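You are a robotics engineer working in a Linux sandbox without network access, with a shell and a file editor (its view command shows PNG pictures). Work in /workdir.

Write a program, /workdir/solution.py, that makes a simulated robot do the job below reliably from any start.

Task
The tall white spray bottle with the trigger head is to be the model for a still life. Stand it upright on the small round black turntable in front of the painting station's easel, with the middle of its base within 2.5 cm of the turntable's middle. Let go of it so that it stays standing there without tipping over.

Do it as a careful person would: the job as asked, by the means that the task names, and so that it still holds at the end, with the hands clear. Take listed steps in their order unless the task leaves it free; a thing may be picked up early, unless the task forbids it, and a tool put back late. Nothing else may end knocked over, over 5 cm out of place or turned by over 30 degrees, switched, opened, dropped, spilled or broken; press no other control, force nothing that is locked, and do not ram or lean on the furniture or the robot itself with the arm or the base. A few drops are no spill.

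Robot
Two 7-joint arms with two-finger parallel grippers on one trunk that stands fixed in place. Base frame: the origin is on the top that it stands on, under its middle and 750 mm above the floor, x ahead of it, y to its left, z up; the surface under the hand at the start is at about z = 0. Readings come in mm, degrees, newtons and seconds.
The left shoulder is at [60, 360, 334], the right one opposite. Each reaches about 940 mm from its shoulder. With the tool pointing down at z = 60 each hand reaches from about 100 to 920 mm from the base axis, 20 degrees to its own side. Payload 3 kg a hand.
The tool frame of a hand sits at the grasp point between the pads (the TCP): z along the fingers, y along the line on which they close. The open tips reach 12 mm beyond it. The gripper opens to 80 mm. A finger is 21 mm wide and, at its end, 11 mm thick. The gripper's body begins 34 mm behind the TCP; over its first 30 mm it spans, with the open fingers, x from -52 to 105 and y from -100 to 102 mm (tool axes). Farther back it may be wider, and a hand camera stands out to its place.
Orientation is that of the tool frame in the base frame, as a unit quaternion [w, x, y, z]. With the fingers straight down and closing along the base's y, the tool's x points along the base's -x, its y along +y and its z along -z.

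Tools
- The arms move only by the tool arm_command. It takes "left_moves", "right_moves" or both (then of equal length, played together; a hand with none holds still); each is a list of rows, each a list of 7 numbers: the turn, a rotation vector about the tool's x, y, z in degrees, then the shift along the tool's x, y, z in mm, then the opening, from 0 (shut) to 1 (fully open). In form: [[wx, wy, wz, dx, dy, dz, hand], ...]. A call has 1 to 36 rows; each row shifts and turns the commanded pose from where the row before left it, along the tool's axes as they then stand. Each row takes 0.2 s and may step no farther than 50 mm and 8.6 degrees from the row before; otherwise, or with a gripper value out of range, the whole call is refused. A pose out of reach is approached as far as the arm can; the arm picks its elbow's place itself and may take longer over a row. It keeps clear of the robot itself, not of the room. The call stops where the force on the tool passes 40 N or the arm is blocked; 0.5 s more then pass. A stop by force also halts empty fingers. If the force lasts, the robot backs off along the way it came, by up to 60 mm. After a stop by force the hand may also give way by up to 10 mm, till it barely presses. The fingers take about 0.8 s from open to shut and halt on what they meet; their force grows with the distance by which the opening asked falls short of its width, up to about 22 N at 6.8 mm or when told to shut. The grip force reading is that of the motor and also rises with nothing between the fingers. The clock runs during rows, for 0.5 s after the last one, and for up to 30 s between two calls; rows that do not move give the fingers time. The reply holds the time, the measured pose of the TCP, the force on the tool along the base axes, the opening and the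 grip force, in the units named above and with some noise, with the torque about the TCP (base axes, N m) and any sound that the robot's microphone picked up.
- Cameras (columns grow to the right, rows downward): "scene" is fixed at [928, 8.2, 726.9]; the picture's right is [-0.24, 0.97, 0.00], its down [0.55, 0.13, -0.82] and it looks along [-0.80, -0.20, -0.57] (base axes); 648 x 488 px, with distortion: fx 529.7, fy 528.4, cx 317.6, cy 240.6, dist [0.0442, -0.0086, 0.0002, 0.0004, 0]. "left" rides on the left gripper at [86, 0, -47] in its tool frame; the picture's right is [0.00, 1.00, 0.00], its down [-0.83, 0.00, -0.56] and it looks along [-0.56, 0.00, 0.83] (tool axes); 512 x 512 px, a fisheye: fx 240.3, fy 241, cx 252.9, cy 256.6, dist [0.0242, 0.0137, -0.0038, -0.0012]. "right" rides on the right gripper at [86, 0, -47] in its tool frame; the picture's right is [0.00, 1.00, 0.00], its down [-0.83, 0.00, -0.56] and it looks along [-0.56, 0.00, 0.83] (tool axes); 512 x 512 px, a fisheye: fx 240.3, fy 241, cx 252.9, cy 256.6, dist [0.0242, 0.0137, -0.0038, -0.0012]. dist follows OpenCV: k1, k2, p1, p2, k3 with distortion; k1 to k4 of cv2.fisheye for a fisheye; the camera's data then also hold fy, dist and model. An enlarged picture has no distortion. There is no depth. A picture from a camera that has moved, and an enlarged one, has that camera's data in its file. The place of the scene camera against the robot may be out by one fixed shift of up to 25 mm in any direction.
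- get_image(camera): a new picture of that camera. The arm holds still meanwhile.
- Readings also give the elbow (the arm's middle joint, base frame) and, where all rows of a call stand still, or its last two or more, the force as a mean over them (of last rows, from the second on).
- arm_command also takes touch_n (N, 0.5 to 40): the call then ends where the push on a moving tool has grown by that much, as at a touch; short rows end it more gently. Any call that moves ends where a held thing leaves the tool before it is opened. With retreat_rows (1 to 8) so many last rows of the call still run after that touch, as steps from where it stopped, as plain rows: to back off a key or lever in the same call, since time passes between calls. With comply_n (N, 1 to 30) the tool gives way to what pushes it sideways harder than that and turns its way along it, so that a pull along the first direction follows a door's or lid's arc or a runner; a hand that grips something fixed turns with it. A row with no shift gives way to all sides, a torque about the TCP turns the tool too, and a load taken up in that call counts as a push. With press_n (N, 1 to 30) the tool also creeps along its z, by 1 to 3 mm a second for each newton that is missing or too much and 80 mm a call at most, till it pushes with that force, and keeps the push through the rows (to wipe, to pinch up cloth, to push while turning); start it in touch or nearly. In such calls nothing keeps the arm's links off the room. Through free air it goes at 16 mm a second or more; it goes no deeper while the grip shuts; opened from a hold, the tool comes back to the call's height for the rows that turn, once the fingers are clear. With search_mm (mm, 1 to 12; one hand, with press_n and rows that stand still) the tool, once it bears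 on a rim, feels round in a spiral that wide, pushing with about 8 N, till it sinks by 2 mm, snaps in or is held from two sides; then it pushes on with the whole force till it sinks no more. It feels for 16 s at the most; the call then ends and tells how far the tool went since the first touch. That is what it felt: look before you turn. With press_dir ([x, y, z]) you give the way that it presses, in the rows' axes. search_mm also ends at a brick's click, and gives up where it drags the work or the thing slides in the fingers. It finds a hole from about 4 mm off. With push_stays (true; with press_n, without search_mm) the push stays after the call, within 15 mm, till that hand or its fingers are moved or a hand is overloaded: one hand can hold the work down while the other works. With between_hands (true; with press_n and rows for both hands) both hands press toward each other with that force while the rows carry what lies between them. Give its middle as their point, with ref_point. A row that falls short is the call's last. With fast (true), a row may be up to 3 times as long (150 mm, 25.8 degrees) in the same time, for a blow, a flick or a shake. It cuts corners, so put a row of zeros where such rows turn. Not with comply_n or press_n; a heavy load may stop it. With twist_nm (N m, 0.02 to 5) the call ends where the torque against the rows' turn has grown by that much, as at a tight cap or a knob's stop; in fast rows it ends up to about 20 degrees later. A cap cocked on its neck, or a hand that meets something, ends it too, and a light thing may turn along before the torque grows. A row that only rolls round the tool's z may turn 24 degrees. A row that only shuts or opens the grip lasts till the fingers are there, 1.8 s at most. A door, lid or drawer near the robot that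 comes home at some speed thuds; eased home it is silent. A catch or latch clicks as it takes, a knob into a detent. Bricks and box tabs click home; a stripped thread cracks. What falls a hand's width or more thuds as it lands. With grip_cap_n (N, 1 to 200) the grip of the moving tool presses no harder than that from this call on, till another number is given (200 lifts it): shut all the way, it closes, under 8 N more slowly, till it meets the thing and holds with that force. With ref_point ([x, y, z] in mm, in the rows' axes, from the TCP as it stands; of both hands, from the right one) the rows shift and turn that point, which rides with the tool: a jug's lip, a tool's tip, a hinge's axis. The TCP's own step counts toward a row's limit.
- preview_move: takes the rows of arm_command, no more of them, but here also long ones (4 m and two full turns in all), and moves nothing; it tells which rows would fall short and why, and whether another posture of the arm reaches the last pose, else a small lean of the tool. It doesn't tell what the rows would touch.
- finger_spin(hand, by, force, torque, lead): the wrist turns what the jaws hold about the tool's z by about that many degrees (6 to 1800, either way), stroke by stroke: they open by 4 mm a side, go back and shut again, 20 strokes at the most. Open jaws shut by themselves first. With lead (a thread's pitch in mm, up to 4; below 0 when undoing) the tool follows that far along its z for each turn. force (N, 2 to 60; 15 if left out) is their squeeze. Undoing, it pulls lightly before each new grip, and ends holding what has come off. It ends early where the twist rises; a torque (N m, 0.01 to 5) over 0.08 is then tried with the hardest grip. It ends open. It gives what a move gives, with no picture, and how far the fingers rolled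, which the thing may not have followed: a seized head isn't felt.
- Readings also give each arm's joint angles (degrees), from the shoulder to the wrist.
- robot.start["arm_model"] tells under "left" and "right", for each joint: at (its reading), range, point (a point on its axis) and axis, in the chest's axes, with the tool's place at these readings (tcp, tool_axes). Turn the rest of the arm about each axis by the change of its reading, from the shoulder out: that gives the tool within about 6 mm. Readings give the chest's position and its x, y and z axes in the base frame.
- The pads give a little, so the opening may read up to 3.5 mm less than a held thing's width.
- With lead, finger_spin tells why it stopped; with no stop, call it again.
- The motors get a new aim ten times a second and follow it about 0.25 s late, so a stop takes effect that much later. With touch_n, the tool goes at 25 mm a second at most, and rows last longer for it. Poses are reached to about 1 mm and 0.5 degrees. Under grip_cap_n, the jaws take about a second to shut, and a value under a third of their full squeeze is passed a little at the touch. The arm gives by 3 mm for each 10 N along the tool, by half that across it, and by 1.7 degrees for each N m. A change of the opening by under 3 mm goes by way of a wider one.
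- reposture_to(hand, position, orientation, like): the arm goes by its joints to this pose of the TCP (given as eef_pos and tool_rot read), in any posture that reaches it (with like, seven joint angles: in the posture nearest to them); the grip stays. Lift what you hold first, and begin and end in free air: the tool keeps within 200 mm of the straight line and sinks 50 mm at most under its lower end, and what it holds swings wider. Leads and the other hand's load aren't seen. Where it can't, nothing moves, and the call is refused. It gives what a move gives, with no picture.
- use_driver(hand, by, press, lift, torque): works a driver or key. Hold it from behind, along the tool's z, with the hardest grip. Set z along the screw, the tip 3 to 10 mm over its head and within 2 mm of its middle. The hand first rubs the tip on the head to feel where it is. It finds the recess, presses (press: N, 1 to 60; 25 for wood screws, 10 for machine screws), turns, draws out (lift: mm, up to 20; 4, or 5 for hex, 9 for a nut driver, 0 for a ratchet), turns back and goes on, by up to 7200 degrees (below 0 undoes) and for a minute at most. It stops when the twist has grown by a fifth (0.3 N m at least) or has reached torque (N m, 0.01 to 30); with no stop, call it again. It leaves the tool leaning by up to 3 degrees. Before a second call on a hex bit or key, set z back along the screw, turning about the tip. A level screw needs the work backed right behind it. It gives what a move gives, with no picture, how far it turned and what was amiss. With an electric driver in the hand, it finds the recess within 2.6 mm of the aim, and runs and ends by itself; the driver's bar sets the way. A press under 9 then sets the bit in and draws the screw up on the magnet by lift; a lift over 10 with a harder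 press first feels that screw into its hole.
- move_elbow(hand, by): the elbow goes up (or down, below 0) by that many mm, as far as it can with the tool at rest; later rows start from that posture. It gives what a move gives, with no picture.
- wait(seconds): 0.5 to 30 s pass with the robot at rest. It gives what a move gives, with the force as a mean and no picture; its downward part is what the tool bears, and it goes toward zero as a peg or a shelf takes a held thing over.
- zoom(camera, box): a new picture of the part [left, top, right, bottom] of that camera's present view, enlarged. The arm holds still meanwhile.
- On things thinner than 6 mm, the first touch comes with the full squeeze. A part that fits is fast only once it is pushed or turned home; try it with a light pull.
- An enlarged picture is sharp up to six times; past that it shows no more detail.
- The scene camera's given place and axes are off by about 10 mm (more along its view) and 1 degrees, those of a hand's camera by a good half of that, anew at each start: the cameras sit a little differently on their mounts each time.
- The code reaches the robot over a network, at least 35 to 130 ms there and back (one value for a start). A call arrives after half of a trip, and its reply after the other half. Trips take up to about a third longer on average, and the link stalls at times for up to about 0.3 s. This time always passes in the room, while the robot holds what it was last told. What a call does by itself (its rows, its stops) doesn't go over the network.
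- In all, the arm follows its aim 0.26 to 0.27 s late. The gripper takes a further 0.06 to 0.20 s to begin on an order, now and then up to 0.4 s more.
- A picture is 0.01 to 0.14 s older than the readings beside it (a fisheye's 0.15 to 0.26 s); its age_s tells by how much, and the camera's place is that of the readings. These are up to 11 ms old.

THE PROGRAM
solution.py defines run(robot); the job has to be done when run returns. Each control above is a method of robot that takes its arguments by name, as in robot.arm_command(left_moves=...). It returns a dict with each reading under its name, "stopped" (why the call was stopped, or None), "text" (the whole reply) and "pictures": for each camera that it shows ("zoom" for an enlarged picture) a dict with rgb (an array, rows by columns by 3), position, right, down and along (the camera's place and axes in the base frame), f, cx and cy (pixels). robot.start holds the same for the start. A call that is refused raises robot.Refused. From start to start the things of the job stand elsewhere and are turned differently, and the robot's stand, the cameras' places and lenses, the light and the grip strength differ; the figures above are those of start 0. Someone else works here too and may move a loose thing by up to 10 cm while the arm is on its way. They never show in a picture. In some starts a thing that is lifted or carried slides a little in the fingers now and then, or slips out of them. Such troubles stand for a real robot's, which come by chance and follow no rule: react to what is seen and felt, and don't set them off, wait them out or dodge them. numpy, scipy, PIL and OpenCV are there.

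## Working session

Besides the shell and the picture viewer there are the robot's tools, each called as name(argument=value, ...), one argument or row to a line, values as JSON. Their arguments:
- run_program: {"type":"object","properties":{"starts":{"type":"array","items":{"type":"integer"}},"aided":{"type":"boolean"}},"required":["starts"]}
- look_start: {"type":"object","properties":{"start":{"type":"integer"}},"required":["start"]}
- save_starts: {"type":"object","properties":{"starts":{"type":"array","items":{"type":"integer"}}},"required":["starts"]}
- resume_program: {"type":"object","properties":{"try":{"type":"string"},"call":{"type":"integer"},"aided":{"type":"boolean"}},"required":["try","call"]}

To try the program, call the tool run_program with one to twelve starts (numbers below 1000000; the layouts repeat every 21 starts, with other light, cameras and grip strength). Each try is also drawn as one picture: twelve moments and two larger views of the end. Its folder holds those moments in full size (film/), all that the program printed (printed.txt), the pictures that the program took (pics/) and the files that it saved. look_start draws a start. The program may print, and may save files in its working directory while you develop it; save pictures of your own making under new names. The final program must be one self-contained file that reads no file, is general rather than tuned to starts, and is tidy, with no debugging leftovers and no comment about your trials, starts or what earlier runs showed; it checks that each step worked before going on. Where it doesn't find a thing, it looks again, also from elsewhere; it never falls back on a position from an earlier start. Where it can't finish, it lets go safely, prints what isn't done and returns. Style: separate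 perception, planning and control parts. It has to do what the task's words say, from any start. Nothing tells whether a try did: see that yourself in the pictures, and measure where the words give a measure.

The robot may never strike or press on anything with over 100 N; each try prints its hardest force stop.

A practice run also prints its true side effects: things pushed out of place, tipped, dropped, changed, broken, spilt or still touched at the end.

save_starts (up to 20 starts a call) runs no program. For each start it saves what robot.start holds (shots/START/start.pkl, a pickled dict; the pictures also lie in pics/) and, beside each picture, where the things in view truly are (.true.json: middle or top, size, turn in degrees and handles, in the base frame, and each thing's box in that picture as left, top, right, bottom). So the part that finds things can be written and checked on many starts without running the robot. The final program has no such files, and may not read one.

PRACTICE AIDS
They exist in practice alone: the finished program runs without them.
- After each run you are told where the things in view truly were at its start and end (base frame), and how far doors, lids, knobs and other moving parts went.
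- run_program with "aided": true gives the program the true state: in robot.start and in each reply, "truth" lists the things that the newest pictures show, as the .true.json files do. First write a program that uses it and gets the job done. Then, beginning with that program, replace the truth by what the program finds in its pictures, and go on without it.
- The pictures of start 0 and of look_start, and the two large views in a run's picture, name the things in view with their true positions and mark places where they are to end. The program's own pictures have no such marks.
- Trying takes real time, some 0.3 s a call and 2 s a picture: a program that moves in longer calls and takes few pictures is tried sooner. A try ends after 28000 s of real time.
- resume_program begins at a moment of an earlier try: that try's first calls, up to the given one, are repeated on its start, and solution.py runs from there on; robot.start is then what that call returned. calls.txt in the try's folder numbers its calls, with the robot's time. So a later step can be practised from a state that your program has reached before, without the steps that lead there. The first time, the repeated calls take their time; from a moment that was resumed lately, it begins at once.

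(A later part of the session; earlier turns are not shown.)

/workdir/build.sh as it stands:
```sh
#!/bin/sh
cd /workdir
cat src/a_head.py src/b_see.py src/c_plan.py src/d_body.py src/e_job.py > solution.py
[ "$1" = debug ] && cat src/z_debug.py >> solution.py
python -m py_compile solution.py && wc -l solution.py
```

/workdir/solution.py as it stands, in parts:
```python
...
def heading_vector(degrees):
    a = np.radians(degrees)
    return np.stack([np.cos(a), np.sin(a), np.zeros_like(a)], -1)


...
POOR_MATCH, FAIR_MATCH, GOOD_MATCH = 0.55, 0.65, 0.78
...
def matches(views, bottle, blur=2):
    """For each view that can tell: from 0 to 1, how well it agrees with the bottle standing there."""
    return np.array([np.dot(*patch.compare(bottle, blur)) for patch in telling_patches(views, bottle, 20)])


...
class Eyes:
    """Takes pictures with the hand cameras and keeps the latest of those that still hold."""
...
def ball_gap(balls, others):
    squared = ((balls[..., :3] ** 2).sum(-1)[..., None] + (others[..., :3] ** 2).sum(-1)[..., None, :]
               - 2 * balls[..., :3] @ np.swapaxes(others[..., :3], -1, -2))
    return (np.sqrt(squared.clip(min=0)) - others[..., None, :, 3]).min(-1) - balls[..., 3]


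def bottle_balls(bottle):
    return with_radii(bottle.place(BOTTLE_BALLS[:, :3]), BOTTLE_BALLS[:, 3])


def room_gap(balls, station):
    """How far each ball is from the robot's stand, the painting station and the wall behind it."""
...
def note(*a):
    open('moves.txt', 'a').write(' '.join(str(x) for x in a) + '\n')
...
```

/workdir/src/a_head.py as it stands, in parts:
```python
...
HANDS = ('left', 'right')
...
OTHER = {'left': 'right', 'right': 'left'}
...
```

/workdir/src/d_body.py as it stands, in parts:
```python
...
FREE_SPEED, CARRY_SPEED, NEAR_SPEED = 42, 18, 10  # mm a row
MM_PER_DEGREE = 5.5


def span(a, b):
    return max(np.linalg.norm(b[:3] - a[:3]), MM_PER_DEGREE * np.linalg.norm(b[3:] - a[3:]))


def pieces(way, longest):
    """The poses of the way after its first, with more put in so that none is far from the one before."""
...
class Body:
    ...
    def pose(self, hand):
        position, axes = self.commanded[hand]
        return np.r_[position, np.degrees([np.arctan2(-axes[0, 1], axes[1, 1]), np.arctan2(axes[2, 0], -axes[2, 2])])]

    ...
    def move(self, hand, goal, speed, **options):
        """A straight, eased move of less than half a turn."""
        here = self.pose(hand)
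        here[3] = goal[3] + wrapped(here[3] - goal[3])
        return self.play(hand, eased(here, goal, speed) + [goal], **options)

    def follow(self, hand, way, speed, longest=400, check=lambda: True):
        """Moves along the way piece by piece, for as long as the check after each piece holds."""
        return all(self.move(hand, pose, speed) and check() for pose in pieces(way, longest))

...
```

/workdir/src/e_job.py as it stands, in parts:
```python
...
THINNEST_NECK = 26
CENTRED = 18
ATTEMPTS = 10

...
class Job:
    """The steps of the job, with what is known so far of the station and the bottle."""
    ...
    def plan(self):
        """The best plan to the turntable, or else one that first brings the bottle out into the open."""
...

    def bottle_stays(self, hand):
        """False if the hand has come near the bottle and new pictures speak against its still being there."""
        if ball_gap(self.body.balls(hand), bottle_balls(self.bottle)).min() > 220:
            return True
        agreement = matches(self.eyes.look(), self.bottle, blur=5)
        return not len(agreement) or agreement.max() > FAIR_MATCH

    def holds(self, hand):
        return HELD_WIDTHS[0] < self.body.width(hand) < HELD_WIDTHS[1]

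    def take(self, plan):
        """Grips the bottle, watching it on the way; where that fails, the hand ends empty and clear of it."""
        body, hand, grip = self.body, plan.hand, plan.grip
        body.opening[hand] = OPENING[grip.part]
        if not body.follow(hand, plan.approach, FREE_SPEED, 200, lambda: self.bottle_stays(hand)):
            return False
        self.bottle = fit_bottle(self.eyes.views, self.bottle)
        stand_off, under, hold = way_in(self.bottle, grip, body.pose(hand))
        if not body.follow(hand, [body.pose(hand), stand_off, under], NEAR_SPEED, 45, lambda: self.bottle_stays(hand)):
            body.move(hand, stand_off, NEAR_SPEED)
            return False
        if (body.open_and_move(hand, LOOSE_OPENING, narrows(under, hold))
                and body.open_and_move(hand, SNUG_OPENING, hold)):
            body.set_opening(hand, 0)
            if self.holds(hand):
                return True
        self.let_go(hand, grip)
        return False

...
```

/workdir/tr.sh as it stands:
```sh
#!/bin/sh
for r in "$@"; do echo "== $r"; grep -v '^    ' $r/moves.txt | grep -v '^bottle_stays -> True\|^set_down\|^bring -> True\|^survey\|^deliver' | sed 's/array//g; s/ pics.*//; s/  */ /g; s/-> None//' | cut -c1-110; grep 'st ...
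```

run_program(
  starts=[75,76,78,79,80,81,83],
)

```text
start 75: the program ran to its end; ended at 162 s after 97 calls; force stops 0; side effects: none; picture: runs/024_start75/film.png
truly, at the start (base frame, mm): spray bottle middle [172.0, -138.0, 135.0], turned -90.0 degrees; turntable top [436.0, 118.0, 65.0], turned -90.0 degrees; canvas panel middle [627.0, 71.0, 220.0], turned -105.0 degrees; black selector knob middle [694.0, -39.0, 320.0], turned to 160.0 degrees (shut 0.0, open 280.0); painting station middle [544.0, 42.0, 182.0], turned -105.0 degrees; black turntable middle [436.0, 118.0, 63.0], turned to -0.0 degrees (shut 0.0, open 360.0); paint brush middle [577.0, -177.0, 3.0], turned 18.0 degrees; red start button middle [682.0, -40.0, 111.0], slid to -0.0 (shut 0.0, open 3.0); white jog knob middle [655.0, -25.0, 118.0], turned to -0.0 degrees (shut -90.0, open 90.0); mixing cup middle [600.0, -600.0, 26.0], turned -90.0 degrees; blue lid middle [745.0, -600.0, 59.0], turned -102.0 degrees; jar of blue paint middle [745.0, -600.0, 31.0], turned -102.0 degrees
truly, at the end (base frame, mm): spray bottle middle [438.0, 119.0, 200.0], turned -177.0 degrees; turntable top [436.0, 118.0, 65.0], turned -91.0 degrees; spray bottle trigger middle [474.0, 121.0, 290.0], turned to -0.0 degrees (shut 0.0, open 20.0)
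truly, parts that move: black selector knob turns from 0 (shut) to 280 (open) degrees: 160 at the start, 160 to 160 on the way, 160 at the end; black turntable turns from 0 (shut) to 360 (open) degrees: -0 at the start, -0.7 to -0 on the way, -0.6 at the end; red start button slides from 0 (shut) to 3 (open) mm: -0 at the start, -0 to -0 on the way, -0 at the end; white jog knob turns from -90 (shut) to 90 (open) degrees: -0 at the start, -0 to -0 on the way, -0 at the end; spray bottle trigger turns from 0 (shut) to 20 (open) degrees: -0 at the start, -0 to -0 on the way, -0 at the end
Done: the spray bottle stands in the middle of the turntable.

start 76: the program ran to its end; ended at 237 s after 148 calls; force stops 0; side effects: none; picture: runs/024_start76/film.png
truly, at the start (base frame, mm): spray bottle middle [83.0, -177.0, 135.0], turned -90.0 degrees; turntable top [436.0, 168.0, 65.0], turned -90.0 degrees; canvas panel middle [627.0, 121.0, 220.0], turned -105.0 degrees; black selector knob middle [694.0, 11.0, 320.0], turned to 160.0 degrees (shut 0.0, open 280.0); painting station middle [544.0, 92.0, 182.0], turned -105.0 degrees; black turntable middle [436.0, 168.0, 63.0], turned to -0.0 degrees (shut 0.0, open 360.0); white jog knob middle [655.0, 25.0, 118.0], turned to -0.0 degrees (shut -90.0, open 90.0); red start button middle [682.0, 10.0, 111.0], slid to -0.0 (shut 0.0, open 3.0); paint brush middle [577.0, -127.0, 3.0], turned 18.0 degrees
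truly, at the end (base frame, mm): spray bottle middle [433.0, 170.0, 200.0], turned -20.0 degrees; turntable top [436.0, 168.0, 65.0], turned -90.0 degrees; spray bottle trigger middle [398.0, 182.0, 290.0], turned to -0.0 degrees (shut 0.0, open 20.0)
truly, parts that move: black selector knob turns from 0 (shut) to 280 (open) degrees: 160 at the start, 160 to 160 on the way, 160 at the end; black turntable turns from 0 (shut) to 360 (open) degrees: -0 at the start, -0 to 0.3 on the way, 0.3 at the end; white jog knob turns from -90 (shut) to 90 (open) degrees: -0 at the start, -0 to -0 on the way, -0 at the end; red start button slides from 0 (shut) to 3 (open) mm: -0 at the start, -0 to -0 on the way, -0 at the end; spray bottle trigger turns from 0 (shut) to 20 (open) degrees: -0 at the start, -0 to -0 on the way, -0 at the end
Done: the spray bottle stands in the middle of the turntable.

start 78: the program ran to its end; ended at 374 s after 254 calls; force stops 0; side effects: none; picture: runs/024_start78/film.png
truly, at the start (base frame, mm): spray bottle middle [41.0, -183.0, 135.0], turned -90.0 degrees; turntable top [436.0, -182.0, 65.0], turned -90.0 degrees; canvas panel middle [627.0, -229.0, 220.0], turned -105.0 degrees; black selector knob middle [694.0, -339.0, 320.0], turned to 160.0 degrees (shut 0.0, open 280.0); rinse glass middle [385.0, -374.0, 29.0], turned -105.0 degrees; black turntable middle [436.0, -182.0, 63.0], turned to -0.0 degrees (shut 0.0, open 360.0); white jog knob middle [655.0, -325.0, 118.0], turned to -0.0 degrees (shut -90.0, open 90.0); painting station middle [544.0, -258.0, 182.0], turned -105.0 degrees; red start button middle [682.0, -340.0, 111.0], slid to -0.0 (shut 0.0, open 3.0); paint brush middle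 [577.0, -477.0, 3.0], turned 18.0 degrees
truly, at the end (base frame, mm): spray bottle middle [439.0, -182.0, 200.0], turned -177.0 degrees; turntable top [436.0, -182.0, 65.0], turned -90.0 degrees; spray bottle trigger middle [475.0, -180.0, 290.0], turned to -0.0 degrees (shut 0.0, open 20.0)
truly, parts that move: black selector knob turns from 0 (shut) to 280 (open) degrees: 160 at the start, 160 to 160 on the way, 160 at the end; black turntable turns from 0 (shut) to 360 (open) degrees: -0 at the start, -0.1 to -0 on the way, -0 at the end; white jog knob turns from -90 (shut) to 90 (open) degrees: -0 at the start, -0 to -0 on the way, -0 at the end; red start button slides from 0 (shut) to 3 (open) mm: -0 at the start, -0 to -0 on the way, -0 at the end; spray bottle trigger turns from 0 (shut) to 20 (open) degrees: -0 at the start, -0 to -0 on the way, -0 at the end
Done: the spray bottle stands in the middle of the turntable.

start 79: the program ran to its end; ended at 156 s after 94 calls; force stops 0; side effects: none; picture: runs/024_start79/film.png
truly, at the start (base frame, mm): spray bottle middle [110.0, -89.0, 135.0], turned -90.0 degrees; turntable top [436.0, 118.0, 65.0], turned -90.0 degrees; black selector knob middle [694.0, -39.0, 320.0], turned to 160.0 degrees (shut 0.0, open 280.0); canvas panel middle [627.0, 71.0, 220.0], turned -105.0 degrees; white jog knob middle [655.0, -25.0, 118.0], turned to -0.0 degrees (shut -90.0, open 90.0); red start button middle [682.0, -40.0, 111.0], slid to -0.0 (shut 0.0, open 3.0); paint brush middle [577.0, -177.0, 3.0], turned 18.0 degrees; painting station middle [544.0, 42.0, 182.0], turned -105.0 degrees; rinse glass middle [385.0, -74.0, 29.0], turned -105.0 degrees; black turntable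 middle [436.0, 118.0, 63.0], turned to -0.0 degrees (shut 0.0, open 360.0)
truly, at the end (base frame, mm): spray bottle middle [433.0, 119.0, 200.0], turned 7.0 degrees; turntable top [436.0, 118.0, 65.0], turned -90.0 degrees; spray bottle trigger middle [396.0, 114.0, 290.0], turned to -0.0 degrees (shut 0.0, open 20.0)
truly, parts that move: black selector knob turns from 0 (shut) to 280 (open) degrees: 160 at the start, 160 to 160 on the way, 160 at the end; white jog knob turns from -90 (shut) to 90 (open) degrees: -0 at the start, -0 to -0 on the way, -0 at the end; red start button slides from 0 (shut) to 3 (open) mm: -0 at the start, -0 to -0 on the way, -0 at the end; black turntable turns from 0 (shut) to 360 (open) degrees: -0 at the start, -0.1 to -0 on the way, -0.1 at the end; spray bottle trigger turns from 0 (shut) to 20 (open) degrees: -0 at the start, -0 to -0 on the way, -0 at the end
Done: the spray bottle stands in the middle of the turntable.

start 80: the program ran to its end; ended at 162 s after 96 calls; force stops 0; side effects: none; picture: runs/024_start80/film.png
truly, at the start (base frame, mm): spray bottle middle [131.0, -33.0, 135.0], turned -90.0 degrees; turntable top [386.0, 118.0, 65.0], turned -90.0 degrees; black selector knob middle [644.0, -39.0, 320.0], turned to 160.0 degrees (shut 0.0, open 280.0); canvas panel middle [577.0, 71.0, 220.0], turned -105.0 degrees; red start button middle [632.0, -40.0, 111.0], slid to -0.0 (shut 0.0, open 3.0); white jog knob middle [605.0, -25.0, 118.0], turned to -0.0 degrees (shut -90.0, open 90.0); painting station middle [494.0, 42.0, 182.0], turned -105.0 degrees; paint brush middle [527.0, -177.0, 3.0], turned 18.0 degrees
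truly, at the end (base frame, mm): spray bottle middle [383.0, 120.0, 200.0], turned 1.0 degrees; turntable top [386.0, 118.0, 65.0], turned -90.0 degrees; spray bottle trigger middle [346.0, 119.0, 290.0], turned to -0.0 degrees (shut 0.0, open 20.0)
truly, parts that move: black selector knob turns from 0 (shut) to 280 (open) degrees: 160 at the start, 160 to 160 on the way, 160 at the end; red start button slides from 0 (shut) to 3 (open) mm: -0 at the start, -0 to -0 on the way, -0 at the end; white jog knob turns from -90 (shut) to 90 (open) degrees: -0 at the start, -0 to -0 on the way, -0 at the end; black turntable turns from 0 (shut) to 360 (open) degrees: -0 at the start, -0.1 to -0 on the way, -0.1 at the end; spray bottle trigger turns from 0 (shut) to 20 (open) degrees: -0 at the start, -0 to -0 on the way, -0 at the end
Done: the spray bottle stands in the middle of the turntable.

start 81: the program ran to its end; ended at 172 s after 99 calls; force stops 0; side effects: none; picture: runs/024_start81/film.png
truly, at the start (base frame, mm): spray bottle middle [109.0, -44.0, 135.0], turned -90.0 degrees; turntable top [436.0, 118.0, 65.0], turned -90.0 degrees; white jog knob middle [655.0, -25.0, 118.0], turned to -0.0 degrees (shut -90.0, open 90.0); canvas panel middle [627.0, 71.0, 220.0], turned -105.0 degrees; red start button middle [682.0, -40.0, 111.0], slid to -0.0 (shut 0.0, open 3.0); paint brush middle [577.0, -177.0, 3.0], turned 18.0 degrees; painting station middle [544.0, 42.0, 182.0], turned -105.0 degrees; rinse glass middle [385.0, -74.0, 29.0], turned -105.0 degrees; black turntable middle [436.0, 118.0, 63.0], turned to -0.0 degrees (shut 0.0, open 360.0)
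truly, at the end (base frame, mm): spray bottle middle [436.0, 119.0, 200.0], turned -170.0 degrees; turntable top [436.0, 118.0, 65.0], turned -93.0 degrees; spray bottle trigger middle [472.0, 126.0, 290.0], turned to -0.0 degrees (shut 0.0, open 20.0)
truly, parts that move: white jog knob turns from -90 (shut) to 90 (open) degrees: -0 at the start, -0 to -0 on the way, -0 at the end; red start button slides from 0 (shut) to 3 (open) mm: -0 at the start, -0 to -0 on the way, -0 at the end; black turntable turns from 0 (shut) to 360 (open) degrees: -0 at the start, -2.5 to -0 on the way, -2.5 at the end; spray bottle trigger turns from 0 (shut) to 20 (open) degrees: -0 at the start, -0 to -0 on the way, -0 at the end
Done: the spray bottle stands in the middle of the turntable.

start 83: the program ran to its end; ended at 151 s after 97 calls; force stops 0; side effects: none; picture: runs/024_start83/film.png
truly, at the start (base frame, mm): spray bottle middle [170.0, 12.0, 135.0], turned -90.0 degrees; turntable top [436.0, 118.0, 65.0], turned -90.0 degrees; canvas panel middle [627.0, 71.0, 220.0], turned -105.0 degrees; painting station middle [544.0, 42.0, 182.0], turned -105.0 degrees; spray bottle trigger middle [170.0, 48.0, 225.0], turned to -0.0 degrees (shut 0.0, open 20.0); black turntable middle [436.0, 118.0, 63.0], turned to -0.0 degrees (shut 0.0, open 360.0); rinse glass middle [385.0, -74.0, 29.0], turned -105.0 degrees
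truly, at the end (base frame, mm): spray bottle middle [434.0, 120.0, 200.0], turned 4.0 degrees; turntable top [436.0, 118.0, 65.0], turned -89.0 degrees; spray bottle trigger middle [398.0, 117.0, 290.0], turned to -0.0 degrees (shut 0.0, open 20.0)
truly, parts that move: spray bottle trigger turns from 0 (shut) to 20 (open) degrees: -0 at the start, -0 to -0 on the way, -0 at the end; black turntable turns from 0 (shut) to 360 (open) degrees: -0 at the start, -0 to 0.7 on the way, 0.7 at the end; black selector knob turns from 0 (shut) to 280 (open) degrees: 160 at the start, 160 to 160 on the way, 160 at the end
Done: the spray bottle stands in the middle of the turntable.
```

```bash
cd /workdir && ./tr.sh runs/024_start7{5,6,8,9} runs/024_start8*
```

```text
== runs/024_start75
locate_bottle  B[ 172. -142.6 0. ] 90 [96. 81. 96.]
plan -> right neck turn -105 tilt 90 cost 19 B[ 172. -142.6 0. ] 90 
take -> True B[ 171.7 -139.4 0. ] 90 
withdraw  B[436.7 118.7 66. ] 1 
locate_bottle  B[434.8 118.7 66. ] 4 [92. 89.]
== runs/024_start76
locate_bottle  B[ 82.8 -181.2 0. ] 90 [95. 93. 97. 97.]
plan -> left head turn 180 tilt 0 cost 13 B[ 82.8 -181.2 0. ] 90 
take -> True B[ 82.9 -180.8 0. ] 91 
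withdraw  B[ 169. -130. 0.] 97 
locate_bottle  B[ 168.7 -130.6 0. ] 96 [96. 91.]
plan -> left neck turn -105 tilt 90 cost 20 B[ 168.7 -130.6 0. ] 96 
take -> True B[ 169. -129.3 0. ] 97 
withdraw  B[434.3 168.1 66. ] 158 
locate_bottle  B[434.6 169.1 66. ] 158 [93. 92.]
== runs/024_start78
locate_bottle  B[ 37.4 -187.9 0. ] 87 [96. 90. 97.]
plan -> right head turn 180 tilt -24 cost 24 B[ 37.4 -187.9 0. ] 87 
take -> True B[ 40.7 -186.4 0. ] 89 
bring -> False B[ 40.7 -186.4 0. ] 89 
withdraw  B[ 38.2 -188. 0. ] 86 
locate_bottle  B[ 40.7 -187.6 0. ] 91 [94. 89.]
plan -> right head turn 180 tilt -24 cost 24 B[ 40.7 -187.6 0. ] 91 
take -> True B[ 39.6 -187.2 0. ] 88 
bring -> False B[ 39.6 -187.2 0. ] 88 
withdraw  B[ 38.7 -188.7 0. ] 86 
locate_bottle  B[ 39.5 -188.4 0. ] 88 [95. 89.]
plan -> right head turn 180 tilt -24 cost 24 B[ 39.5 -188.4 0. ] 88 
take -> True B[ 39.5 -188.3 0. ] 87 
withdraw  B[ 173.3 -121.4 0. ] 84 
locate_bottle  B[ 171.4 -121.3 0. ] 84 [93. 84.]
plan -> right neck turn -105 tilt 90 cost 20 B[ 171.4 -121.3 0. ] 84 
take -> True B[ 171.2 -119.2 0. ] 83 
withdraw  B[ 437.3 -182.7 66. ] 5 
locate_bottle  B[ 435.7 -182.7 66. ] 4 [88. 87.]
    123.6 r [  41. -182.  293.  -91.  -24.] err [ 0.7 -0.2  1.4] [0.1, 0.0, 0.0] 0.1 [  88.  -54.    6.  166.    5.   92. -180.] stopped in row 6 (right hand): the held thing left the tool; the commanded pose is now the measured one
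    193.0 r [  40. -183.  293.  -92.  -24.] err [0.4 0.  1.2] [0.1, -0.4, 0.3] 0.1 [  88.  -54.    6.  166.    5.   92. -179.] stopped in row 6 (right hand): the held thing left the tool; the commanded pose is now the measured one
== runs/024_start79
locate_bottle  B[109.3 -92.3 0. ] 91 [96. 94. 96. 97.]
plan -> left neck turn -105 tilt 90 cost 21 B[109.3 -92.3 0. ] 91 
take -> True B[109. -91.3 0. ] 90 
withdraw  B[434.3 116.8 66. ] -177 
locate_bottle  B[433.7 120.3 66. ] -172 [94. 89.]
== runs/024_start80
locate_bottle  B[130.6 -35.6 0. ] 90 [95. 91. 96. 95.]
plan -> left neck turn -105 tilt 90 cost 19 B[130.6 -35.6 0. ] 90 
take -> True B[130.3 -35.4 0. ] 89 
withdraw  B[384.7 118.5 66. ] 176 
locate_bottle  B[384.2 120.8 66. ] -180 [93. 90.]
== runs/024_start81
locate_bottle  B[108.2 -46.7 0. ] 90 [93. 91. 95. 95.]
plan -> right neck turn -105 tilt 90 cost 31 B[108.2 -46.7 0. ] 90 
take -> True B[108.4 -44.7 0. ] 90 
withdraw  B[435.2 119.5 66. ] 6 
locate_bottle  B[433.3 119.4 66. ] 12 [95. 90.]
== runs/024_start83
locate_bottle  B[169. 9.1 0. ] 89 [94. 95. 94.]
plan -> left neck turn -105 tilt 90 cost 19 B[169. 9.1 0. ] 89 
take -> True B[169.2 9.5 0. ] 88 
withdraw  B[436.3 120.2 66. ] 177 
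locate_bottle  B[436.4 121.7 66. ] -176 [93. 93.]
```

View /workdir/runs/024_start78/film.png

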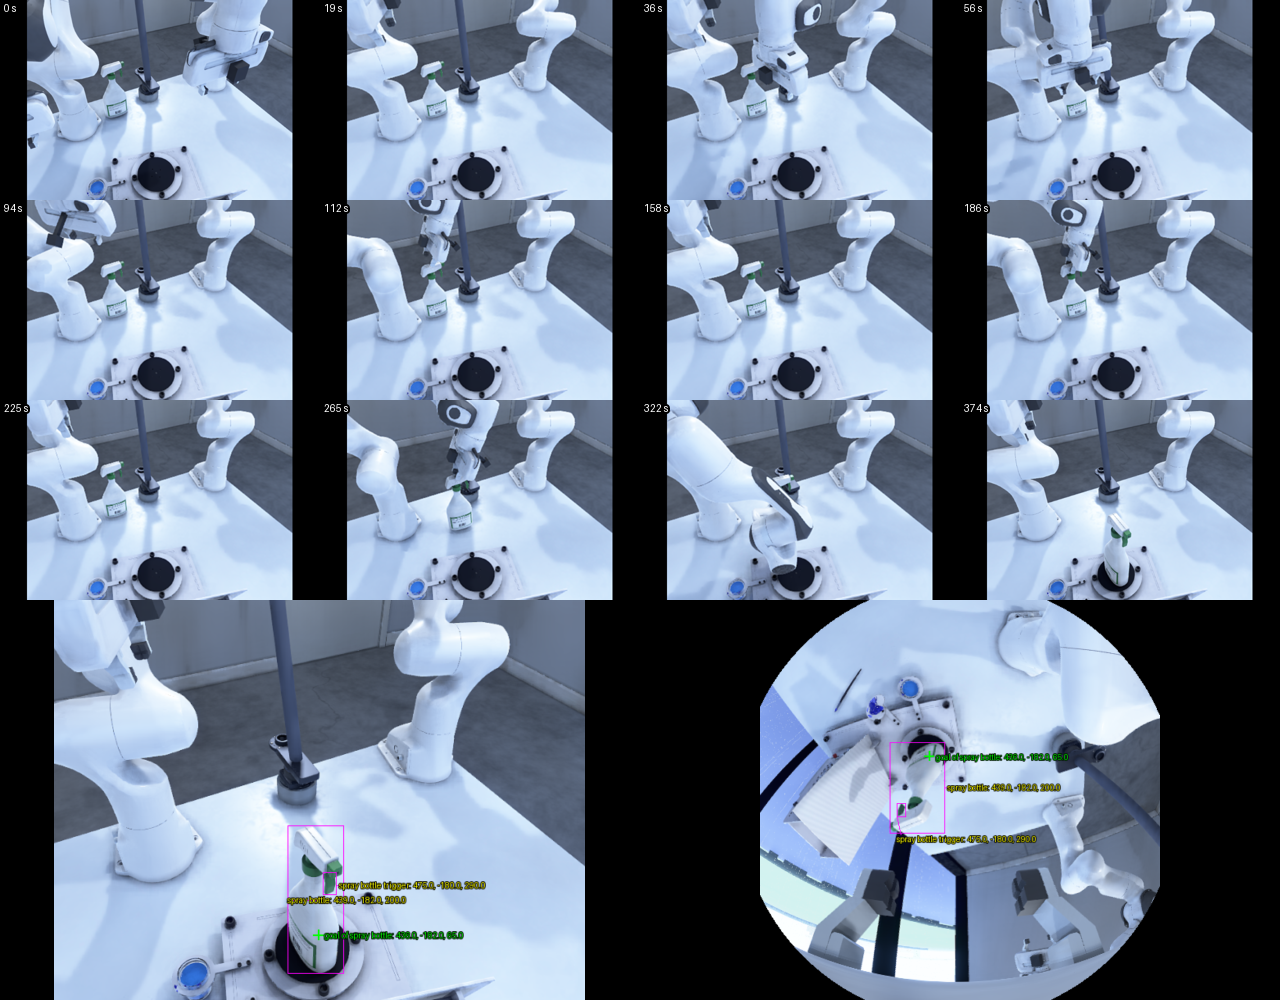

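```bash
cd /workdir && grep -n -B9 -A2 'left the tool' runs/024_start78/moves.txt | cut -c1-190; grep -n -A14 'take -> True B\[ 39.5' runs/024_start78/moves.txt | cut -c1-190;  grep -n -B6 -A2 'left the tool' runs/015_start43/moves.txt | cut -c1-190; grep -n -B3 -A3 '^ *[0-9]*.*12[0-9]\.[0-9]' runs/024_start78/calls.txt | cut -c1-200 | head -40
```

```text
47-    109.7 r [  41. -182.  343.  -91.  -24.] err [ 0.9 -1.4  1.5] [-0.5, -0.2, 0.0] 66.0 [  88.  -55.    5.  159.    4.  100. -180.] 
48-bottle_stays -> True B[  40.7 -186.4    0. ] 89 [97. 97.] pics 22 cpu 0
49-    112.3 r [  41. -182.  302.  -91.  -24.] err [-0.2 -1.6 -0.9] [1.0, 0.0, -0.5] 66.0 [  88.  -54.    5.  165.    5.   93. -179.] 
50-bottle_stays -> True B[  40.7 -186.4    0. ] 89 [97. 98.] pics 24 cpu 0
51-    115.0 r [  41. -182.  260.  -91.  -24.] err [-0.6 -2.2  0.7] [-0.6, -0.6, 0.1] 66.0 [  89.  -52.    6.  170.    5.   86. -179.] 
52-bottle_stays -> True B[  40.7 -186.4    0. ] 89 [97. 98.] pics 26 cpu 0
53-    117.4 r [  41. -182.  259.  -91.  -24.] err [-0.1 -1.2  0.4] [-0.4, -0.1, -0.6] 46.0 [  88.  -52.    6.  170.    5.   86. -179.] 
54-    119.4 r [  41. -182.  258.  -91.  -24.] err [ 0.1 -1.5  0.6] [-0.2, 0.4, 0.1] 35.0 [  89.  -52.    6.  170.    5.   86. -179.] 
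55-take -> True B[  40.7 -186.4    0. ] 89  pics 26 cpu 4
56:    123.6 r [  41. -182.  293.  -91.  -24.] err [ 0.7 -0.2  1.4] [0.1, 0.0, 0.0] 0.1 [  88.  -54.    6.  166.    5.   92. -180.] stopped in row 6 (right hand): the held thing left the too
57-bring -> False B[  40.7 -186.4    0. ] 89  pics 26 cpu 1
58-deliver -> None B[  41.4 -186.2    0. ] 89  pics 26 cpu 1
--
82-    179.0 r [  40. -183.  343.  -92.  -24.] err [-0.1 -0.2 -0.1] [1.1, 1.4, 0.0] 65.9 [  88.  -55.    5.  159.    5.  100. -179.] 
83-bottle_stays -> True B[  39.6 -187.2    0. ] 88 [97. 97.] pics 46 cpu 0
84-    181.7 r [  40. -183.  302.  -92.  -24.] err [-0.7  0.   0.1] [-0.3, -0.8, 0.2] 65.9 [  88.  -54.    5.  165.    5.   93. -178.] 
85-bottle_stays -> True B[  39.6 -187.2    0. ] 88 [97. 98.] pics 48 cpu 0
86-    184.3 r [  40. -183.  260.  -92.  -24.] err [-0.6  0.   0.7] [-0.3, -0.5, -0.1] 65.9 [  88.  -52.    6.  170.    6.   86. -179.] 
87-bottle_stays -> True B[  39.6 -187.2    0. ] 88 [98. 98.] pics 50 cpu 0
88-    187.0 r [  40. -183.  259.  -92.  -24.] err [0.  0.8 0.5] [0.0, -0.5, 0.1] 45.6 [  88.  -51.    6.  170.    6.   86. -179.] 
89-    189.0 r [  40. -183.  258.  -92.  -24.] err [-0.1  0.8  0.6] [-0.4, -0.7, -0.6] 34.9 [  88.  -51.    6.  170.    6.   86. -179.] 
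90-take -> True B[  39.6 -187.2    0. ] 88  pics 50 cpu 4
91:    193.0 r [  40. -183.  293.  -92.  -24.] err [0.4 0.  1.2] [0.1, -0.4, 0.3] 0.1 [  88.  -54.    6.  166.    5.   92. -179.] stopped in row 6 (right hand): the held thing left the tool;
92-bring -> False B[  39.6 -187.2    0. ] 88  pics 50 cpu 1
93-deliver -> None B[  40.  -187.9    0. ] 88  pics 50 cpu 1
50-    112.5 r [  12. -149.  302.  -92.  -24.] err [-0.6 -0.8  0.6] [-0.5, 0.1, 0.5] 66.0 [  98.  -45.    1.  160.    5.   88. -171.] 
51-bottle_stays -> True B[  11.8 -152.5    0. ] 88 [98. 98.] pics 24 cpu 0
52-    115.1 r [  12. -149.  260.  -92.  -24.] err [-0.3 -0.4  0. ] [-0.7, 0.3, -0.5] 66.0 [  98.  -42.    1.  165.    5.   81. -171.] 
53-bottle_stays -> True B[  11.8 -152.5    0. ] 88 [97. 98.] pics 26 cpu 0
54-    117.7 r [  12. -149.  258.  -92.  -24.] err [-0.2 -0.2 -0.8] [0.0, 0.0, -0.3] 34.1 [  98.  -41.    1.  165.    5.   80. -171.] 
55-take -> True B[  11.8 -152.5    0. ] 88  pics 26 cpu 3
56:    121.9 r [  12. -149.  293.  -92.  -24.] err [ 0.1 -0.5 -0.1] [-0.3, -0.4, 0.1] 0.1 [  98.  -44.    0.  161.    4.   87. -171.] stopped in row 6 (right hand): the held thing left the t
57-bring -> False B[  11.8 -152.5    0. ] 88  pics 26 cpu 1
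58-deliver -> None B[  11.9 -153.     0. ] 88  pics 26 cpu 1
76-76 117.4 s arm_command
77-77 118.4 s arm_command
78-78 119.4 s arm_command
79:79 120.6 s arm_command
80:80 121.4 s preview_move
81:81 123.6 s arm_command
82:82 123.7 s get_image
83:83 123.9 s get_image
84:84 128.5 s preview_move
85:85 129.6 s arm_command
86-86 132.4 s arm_command
87-87 135.2 s arm_command
88-88 138.0 s arm_command
```

```bash
cd /workdir && grep -A12 'take -> True B\[  39.5' runs/024_start78/moves.txt | cut -c1-150; grep -h 'head' runs/0{14,15,24}_*/moves.txt | cut -c1-90; cat > src/probe_lift2.py <<'EOF'

def run(robot):
    np.set_printoptions(precision=1, suppress=True)
    s = robot.start
    hand = [h for h in HANDS if s[h + '_grip_width'] < 36][0]
    other = OTHER[hand]
    w, x, y, z = s[hand + '_tool_rot']; R = Rotation.from_quat([x, y, z, w]).as_matrix()
    out = open('probe.txt', 'a')
    out.write(f"start {s[hand + '_eef_pos']} {s[hand + '_grip_width']} {s[hand + '_gripper_force']}\n")
    def step(name, shift, opening, n=1):
        d = (np.array(shift, float) @ R / n).tolist()
        r = robot.arm_command(**{hand + '_moves': [[0, 0, 0, *d, opening / 80]] * n})
        T = {t['name']: t for t in robot.get_image(camera=other)['truth']}
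        b = T.get('spray bottle', {})
        out.write(f"{name} z {r[hand + '_eef_pos'][2]:.1f} {r[hand + '_force']} {r[hand + '_grip_width']} {r[hand + '_gripper_force']} {b.get('centre')} {b.get('yaw')} {b.get('tilt')} {r['stopped']}\n"); out.flush()
    robot.zoom(camera='scene', box=[150, 80, 330, 260])
    robot.zoom(camera=hand, box=[150, 200, 370, 420])
    step('still', [0, 0, 0], 0)
    for k in range(10):
        step('up', [0, 0, 4], 0)
    robot.zoom(camera='scene', box=[150, 80, 330, 260])
EOF
cat src/a_head.py src/probe_lift2.py > solution.py
```

```text
take -> True B[  39.5 -188.3    0. ] 87  pics 74 cpu 4
    259.3 r [  40. -184.  293.  -93.  -24.] err [0.6 0.1 0.3] [-0.3, -0.6, -7.5] 23.6 [  82.  -55.   10.  166.    8.   93. -182.] 
    260.9 r [  62. -177.  293.  -95.  -24.] err [0.2 0.3 2.3] [-0.1, 0.3, -8.6] 23.6 [  80.  -52.    8.  165.    5.   92. -183.] 
    263.1 r [ 123. -155.  293.  -96.  -24.] err [1.2 0.1 1.3] [-1.0, 0.4, -7.9] 23.6 [  73.  -44.    2.  161.   -2.   87. -189.] 
    265.2 r [ 171. -126.  293.  -98.  -24.] err [ 0.2 -0.1  0.4] [0.3, 0.4, -8.8] 23.6 [  70.  -35.   -1.  155.   -6.   83. -191.] 
bring -> True B[  39.5 -188.3    0. ] 87  pics 74 cpu 1
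    266.9 r [ 171. -126.  248.  -98.  -24.] err [-0.2  1.  34.1] [-0.4, -0.5, -7.1] 23.6 [  70.  -34.   -1.  156.   -6.   81. -191.] stopped in row 6 
    268.1 r [ 170. -125.  237.  -98.  -24.] err [ 0.4  0.4 44.9] [-0.5, 0.5, -7.3] 23.6 [  70.  -34.   -1.  156.   -6.   81. -191.] stopped in row 3 (
set_down -> None B[  39.5 -188.3    0. ] 87  pics 74 cpu 0
    270.1 r [ 171. -125.  283.  -98.  -24.] err [-0.5 -1.   0.8] [-0.3, 0.8, -0.7] 34.8 [  70.  -34.   -1.  156.   -6.   82. -191.] 
    272.4 r [ 171. -125.  284.  -98.  -24.] err [-0.4 -1.1  1.1] [-0.1, -0.4, 0.5] 45.7 [  70.  -34.   -1.  156.   -6.   82. -191.] 
    276.4 r [ 171. -125.  367.  -98.  -24.] err [ 0.5 -0.2  0.5] [0.4, -0.8, -0.9] 65.8 [  70.  -38.   -1.  146.   -5.   95. -192.] 
deliver -> None B[ 170.3 -128.4    0. ] 82  pics 74 cpu 1
survey_station -> None None (Station(centre=array([224.5, 109.6,  66. ]), heading=30.0), {
survey_station -> None None (Station(centre=array([434.6, 170.8,  66. ]), heading=-15.0), 
survey_station -> None None (Station(centre=array([436.4, 169.2,  66. ]), heading=-15.0), 
survey_station -> None None (Station(centre=array([436. , 118.8,  66. ]), heading=-16.0), 
plan -> right head turn 180 tilt -24 cost 25 B[ -19.  -194.7    0. ] 89  pics 6 cpu 12
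survey_station -> None None (Station(centre=array([385.9, 119.8,  66. ]), heading=-16.0), 
plan -> right head turn 0 tilt -15 cost 60 B[-109.6  -82.1    0. ] 89  pics 6 cpu 11
survey_station -> None None (Station(centre=array([435.4, 118.6,  66. ]), heading=-15.0), 
survey_station -> None None (Station(centre=array([435.2, -80.6,  66. ]), heading=-15.0), 
plan -> right head turn 180 tilt -24 cost 19 B[  11.4 -153.2    0. ] 90  pics 6 cpu 14
plan -> right head turn 180 tilt -24 cost 19 B[  10.5 -153.     0. ] 88  pics 30 cpu 13
survey_station -> None None (Station(centre=array([434.8, 218.7,  66. ]), heading=-16.0), 
survey_station -> None None (Station(centre=array([434.8, 169.8,  66. ]), heading=-16.0), 
plan -> right head turn 180 tilt -24 cost 21 B[ -15.1 -185.6    0. ] 90  pics 6 cpu 11
survey_station -> None None (Station(centre=array([435.5, 119.5,  66. ]), heading=-16.0), 
survey_station -> None None (Station(centre=array([435.6, 169.6,  66. ]), heading=-16.0), 
survey_station -> None None (Station(centre=array([435.9, 118.9,  66. ]), heading=-15.0), 
survey_station -> None None (Station(centre=array([435.6,  18.8,  66. ]), heading=-15.0), 
survey_station -> None None (Station(centre=array([435.3,  18.8,  66. ]), heading=-16.0), 
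survey_station -> None None (Station(centre=array([435.5, 119. ,  66. ]), heading=-15.0), 
survey_station -> None None (Station(centre=array([435.6, 168.4,  66. ]), heading=-15.0), 
plan -> left head turn 180 tilt 0 cost 13 B[  82.8 -181.2    0. ] 90  pics 6 cpu 15
survey_station -> None None (Station(centre=array([ 436.2, -181.6,   66. ]), heading=-15.0
plan -> right head turn 180 tilt -24 cost 24 B[  37.4 -187.9    0. ] 87  pics 6 cpu 13
plan -> right head turn 180 tilt -24 cost 24 B[  40.7 -187.6    0. ] 91  pics 30 cpu 12
plan -> right head turn 180 tilt -24 cost 24 B[  39.5 -188.4    0. ] 88  pics 54 cpu 11
survey_station -> None None (Station(centre=array([435.4, 118.5,  66. ]), heading=-16.0), 
survey_station -> None None (Station(centre=array([385.6, 119.2,  66. ]), heading=-15.0), 
survey_station -> None None (Station(centre=array([435.8, 119.3,  66. ]), heading=-15.0), 
survey_station -> None None (Station(centre=array([435.7, 119.2,  66. ]), heading=-15.0), 
```

resume_program(
  try="024_start78",
  call=79,
  aided=true,
)

```text
start 78: the program ran to its end; ended at 131 s after 25 calls; force stops 0; side effects: none; picture: runs/025_start78/film.png
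truly, at the start (base frame, mm): spray bottle middle [41.0, -183.0, 135.0], turned -90.0 degrees; turntable top [436.0, -182.0, 65.0], turned -90.0 degrees; canvas panel middle [627.0, -229.0, 220.0], turned -105.0 degrees; black selector knob middle [694.0, -339.0, 320.0], turned to 160.0 degrees (shut 0.0, open 280.0); rinse glass middle [385.0, -374.0, 29.0], turned -105.0 degrees; black turntable middle [436.0, -182.0, 63.0], turned to -0.0 degrees (shut 0.0, open 360.0); white jog knob middle [655.0, -325.0, 118.0], turned to -0.0 degrees (shut -90.0, open 90.0); painting station middle [544.0, -258.0, 182.0], turned -105.0 degrees; red start button middle [682.0, -340.0, 111.0], slid to -0.0 (shut 0.0, open 3.0); paint brush middle [577.0, -477.0, 3.0], turned 18.0 degrees
truly, at the end (base frame, mm): spray bottle middle [42.0, -176.0, 135.0], turned -91.0 degrees; turntable top [436.0, -182.0, 65.0], turned -90.0 degrees; spray bottle trigger middle [43.0, -139.0, 225.0], turned to -0.0 degrees (shut 0.0, open 20.0)
truly, parts that move: black selector knob turns from 0 (shut) to 280 (open) degrees: 160 at the start, 160 to 160 on the way, 160 at the end; black turntable turns from 0 (shut) to 360 (open) degrees: -0 at the start, -0 to -0 on the way, -0 at the end; white jog knob turns from -90 (shut) to 90 (open) degrees: -0 at the start, -0 to -0 on the way, -0 at the end; red start button slides from 0 (shut) to 3 (open) mm: -0 at the start, -0 to -0 on the way, -0 at the end; spray bottle trigger turns from 0 (shut) to 20 (open) degrees: -0 at the start, -0 to -0 on the way, -0 at the end
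```

```bash
cd /workdir && for r in $(ls -d runs/* | tail -1); do echo $r; cat $r/probe.txt; ls $r/pics; done; ./build.sh debug
```

```text
runs/025_start78
start [41.1, -184.2, 258.6] 23.9 26.4
still z 258.6 [0.0, 0.1, -0.3] 23.9 25.6 [41.0, -184.0, 135.0] -91.0 0 None
up z 261.6 [1.0, 0.7, -7.1] 23.9 26.2 [41.0, -183.0, 138.0] -91.0 0 None
up z 265.0 [0.3, -1.3, -7.9] 23.9 26.1 [40.0, -183.0, 143.0] -91.0 0 None
up z 272.0 [1.2, 0.1, 2.7] 23.8 25.7 [41.0, -184.0, 135.0] -91.0 0 None
up z 272.3 [-0.2, -0.2, -8.1] 23.9 26.2 [40.0, -186.0, 136.0] -91.0 0 None
up z 280.4 [-0.1, 0.2, -0.2] 25.8 0.2 [42.0, -185.0, 135.0] -91.0 0 None
up z 282.8 [-0.6, -0.5, -8.0] 23.8 26.0 [41.0, -181.0, 136.0] -91.0 2 None
up z 286.7 [0.7, 0.9, -0.4] 0.0 20.0 [42.0, -176.0, 135.0] -91.0 0 None
up z 286.6 [-0.1, -1.1, -0.2] 0.0 19.8 [42.0, -176.0, 135.0] -91.0 0 stopped in row 1 (right hand): the held thing left the tool; the commanded pose is now the measured one
up z 290.9 [-0.3, -0.2, 0.4] 0.0 20.3 [42.0, -176.0, 135.0] -91.0 0 None
up z 294.9 [0.2, -0.3, -1.1] 0.0 20.2 [42.0, -176.0, 135.0] -91.0 0 None
097_zoom.json
097_zoom.png
098_zoom.json
098_zoom.png
100_left.json
100_left.png
102_left.json
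102_left.png
104_left.json
104_left.png
106_left.json
106_left.png
109_left.json
109_left.png
111_left.json
111_left.png
113_left.json
113_left.png
115_left.json
115_left.png
117_left.json
117_left.png
119_left.json
119_left.png
121_left.json
121_left.png
122_zoom.json
122_zoom.png
1109 solution.py
```

```bash
cd /workdir && python - <<'EOF'
p='src/e_job.py'; s=open(p).read()
old=s[s.index("    def bottle_stays(self, hand):"):s.index("    def holds(self, hand):")]
new='''    def gap_to_bottle(self, hand):
        forearm = self.body.balls(hand)[self.body.arms[hand].ball_link >= 4]
        return ball_gap(forearm, bottle_balls(self.bottle)).min()

    def bottle_stays(self, hand):
        """False if the hand has come near the bottle and new pictures speak against its still being there."""
        if self.gap_to_bottle(hand) > 2 * FARTHEST_MOVED:
            return True
        agreement = matches(self.eyes.look(), self.bottle, blur=5)
        return not len(agreement) or agreement.max() > FAIR_MATCH

    def close_in(self, hand, way, speed):
        """Follows the way, in short strides wherever someone may have put the bottle; false if it has been moved."""
        for here, goal in zip(way, way[1:]):
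            while span(here, goal) > 0.5:
                stride = np.clip(self.gap_to_bottle(hand) - FARTHEST_MOVED, SHORT_STRIDE, LONG_STRIDE)
                here = pieces([here, goal], stride)[0]
                if not (self.body.move(hand, here, speed) and self.bottle_stays(hand)):
                    return False
        return True

'''
s=s.replace(old,new)
s=s.replace("body.follow(hand, plan.approach, FREE_SPEED, 200, lambda: self.bottle_stays(hand))","self.close_in(hand, plan.approach, FREE_SPEED)")
s=s.replace("body.follow(hand, [body.pose(hand), stand_off, under], NEAR_SPEED, 45, lambda: self.bottle_stays(hand))","self.close_in(hand, [body.pose(hand), stand_off, under], NEAR_SPEED)")
s=s.replace("CENTRED = 18\n","FARTHEST_MOVED = 100\nCENTRED = 18\n")
open(p,'w').write(s)
p='src/d_body.py'; s=open(p).read()
s=s.replace("MM_PER_DEGREE = 5.5\n","LONG_STRIDE, SHORT_STRIDE = 400, 45  # mm a call\nMM_PER_DEGREE = 5.5\n")
s=s.replace("longest=400, check","longest=LONG_STRIDE, check")
open(p,'w').write(s)
EOF
cat > src/z_moved.py <<'EOF'


# Practice only: make the bottle seem to stand elsewhere until the hand is near, as if someone moved it then.
FAKE = dict(on=False, done=False)
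_locate = Job.locate_bottle
def locate(self):
    _locate(self)
    if FAKE['done']: return
    rng = np.random.default_rng(int(abs(self.bottle.base[0] * 1000)))
    while True:
        shift = rng.choice([20, 40, 70, 100]) * heading_vector(np.array(rng.uniform(0, 360)))
        fake = self.bottle._replace(base=self.bottle.base + shift)
        balls = bottle_balls(fake)
        if room_gap(balls, self.station).min() > 15 and all(ball_gap(self.body.balls(h), balls).min() > 15 for h in HANDS): break
    FAKE.update(on=True, done=True, shift=shift, job=self, real=self.bottle, near=rng.choice([250, 150, 110]))
    self.bottle = fake
    for v in self.eyes.views: v.position = v.position + shift
    note('FAKE', shift, FAKE['near'])
Job.locate_bottle = locate
_look = Eyes.look
def look(self, hands=HANDS):
    fresh = _look(self, hands)
    if FAKE['on']:
        job = FAKE['job']
        if min(job.gap_to_bottle(h) for h in HANDS) < FAKE['near']:
            FAKE['on'] = False; note('MOVED NOW')
        else:
            for v in fresh: v.position = v.position + FAKE['shift']
    return fresh
Eyes.look = look
EOF
./build.sh debug && cat src/z_moved.py >> solution.py && python -m py_compile solution.py
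```

```text
1125 solution.py
```

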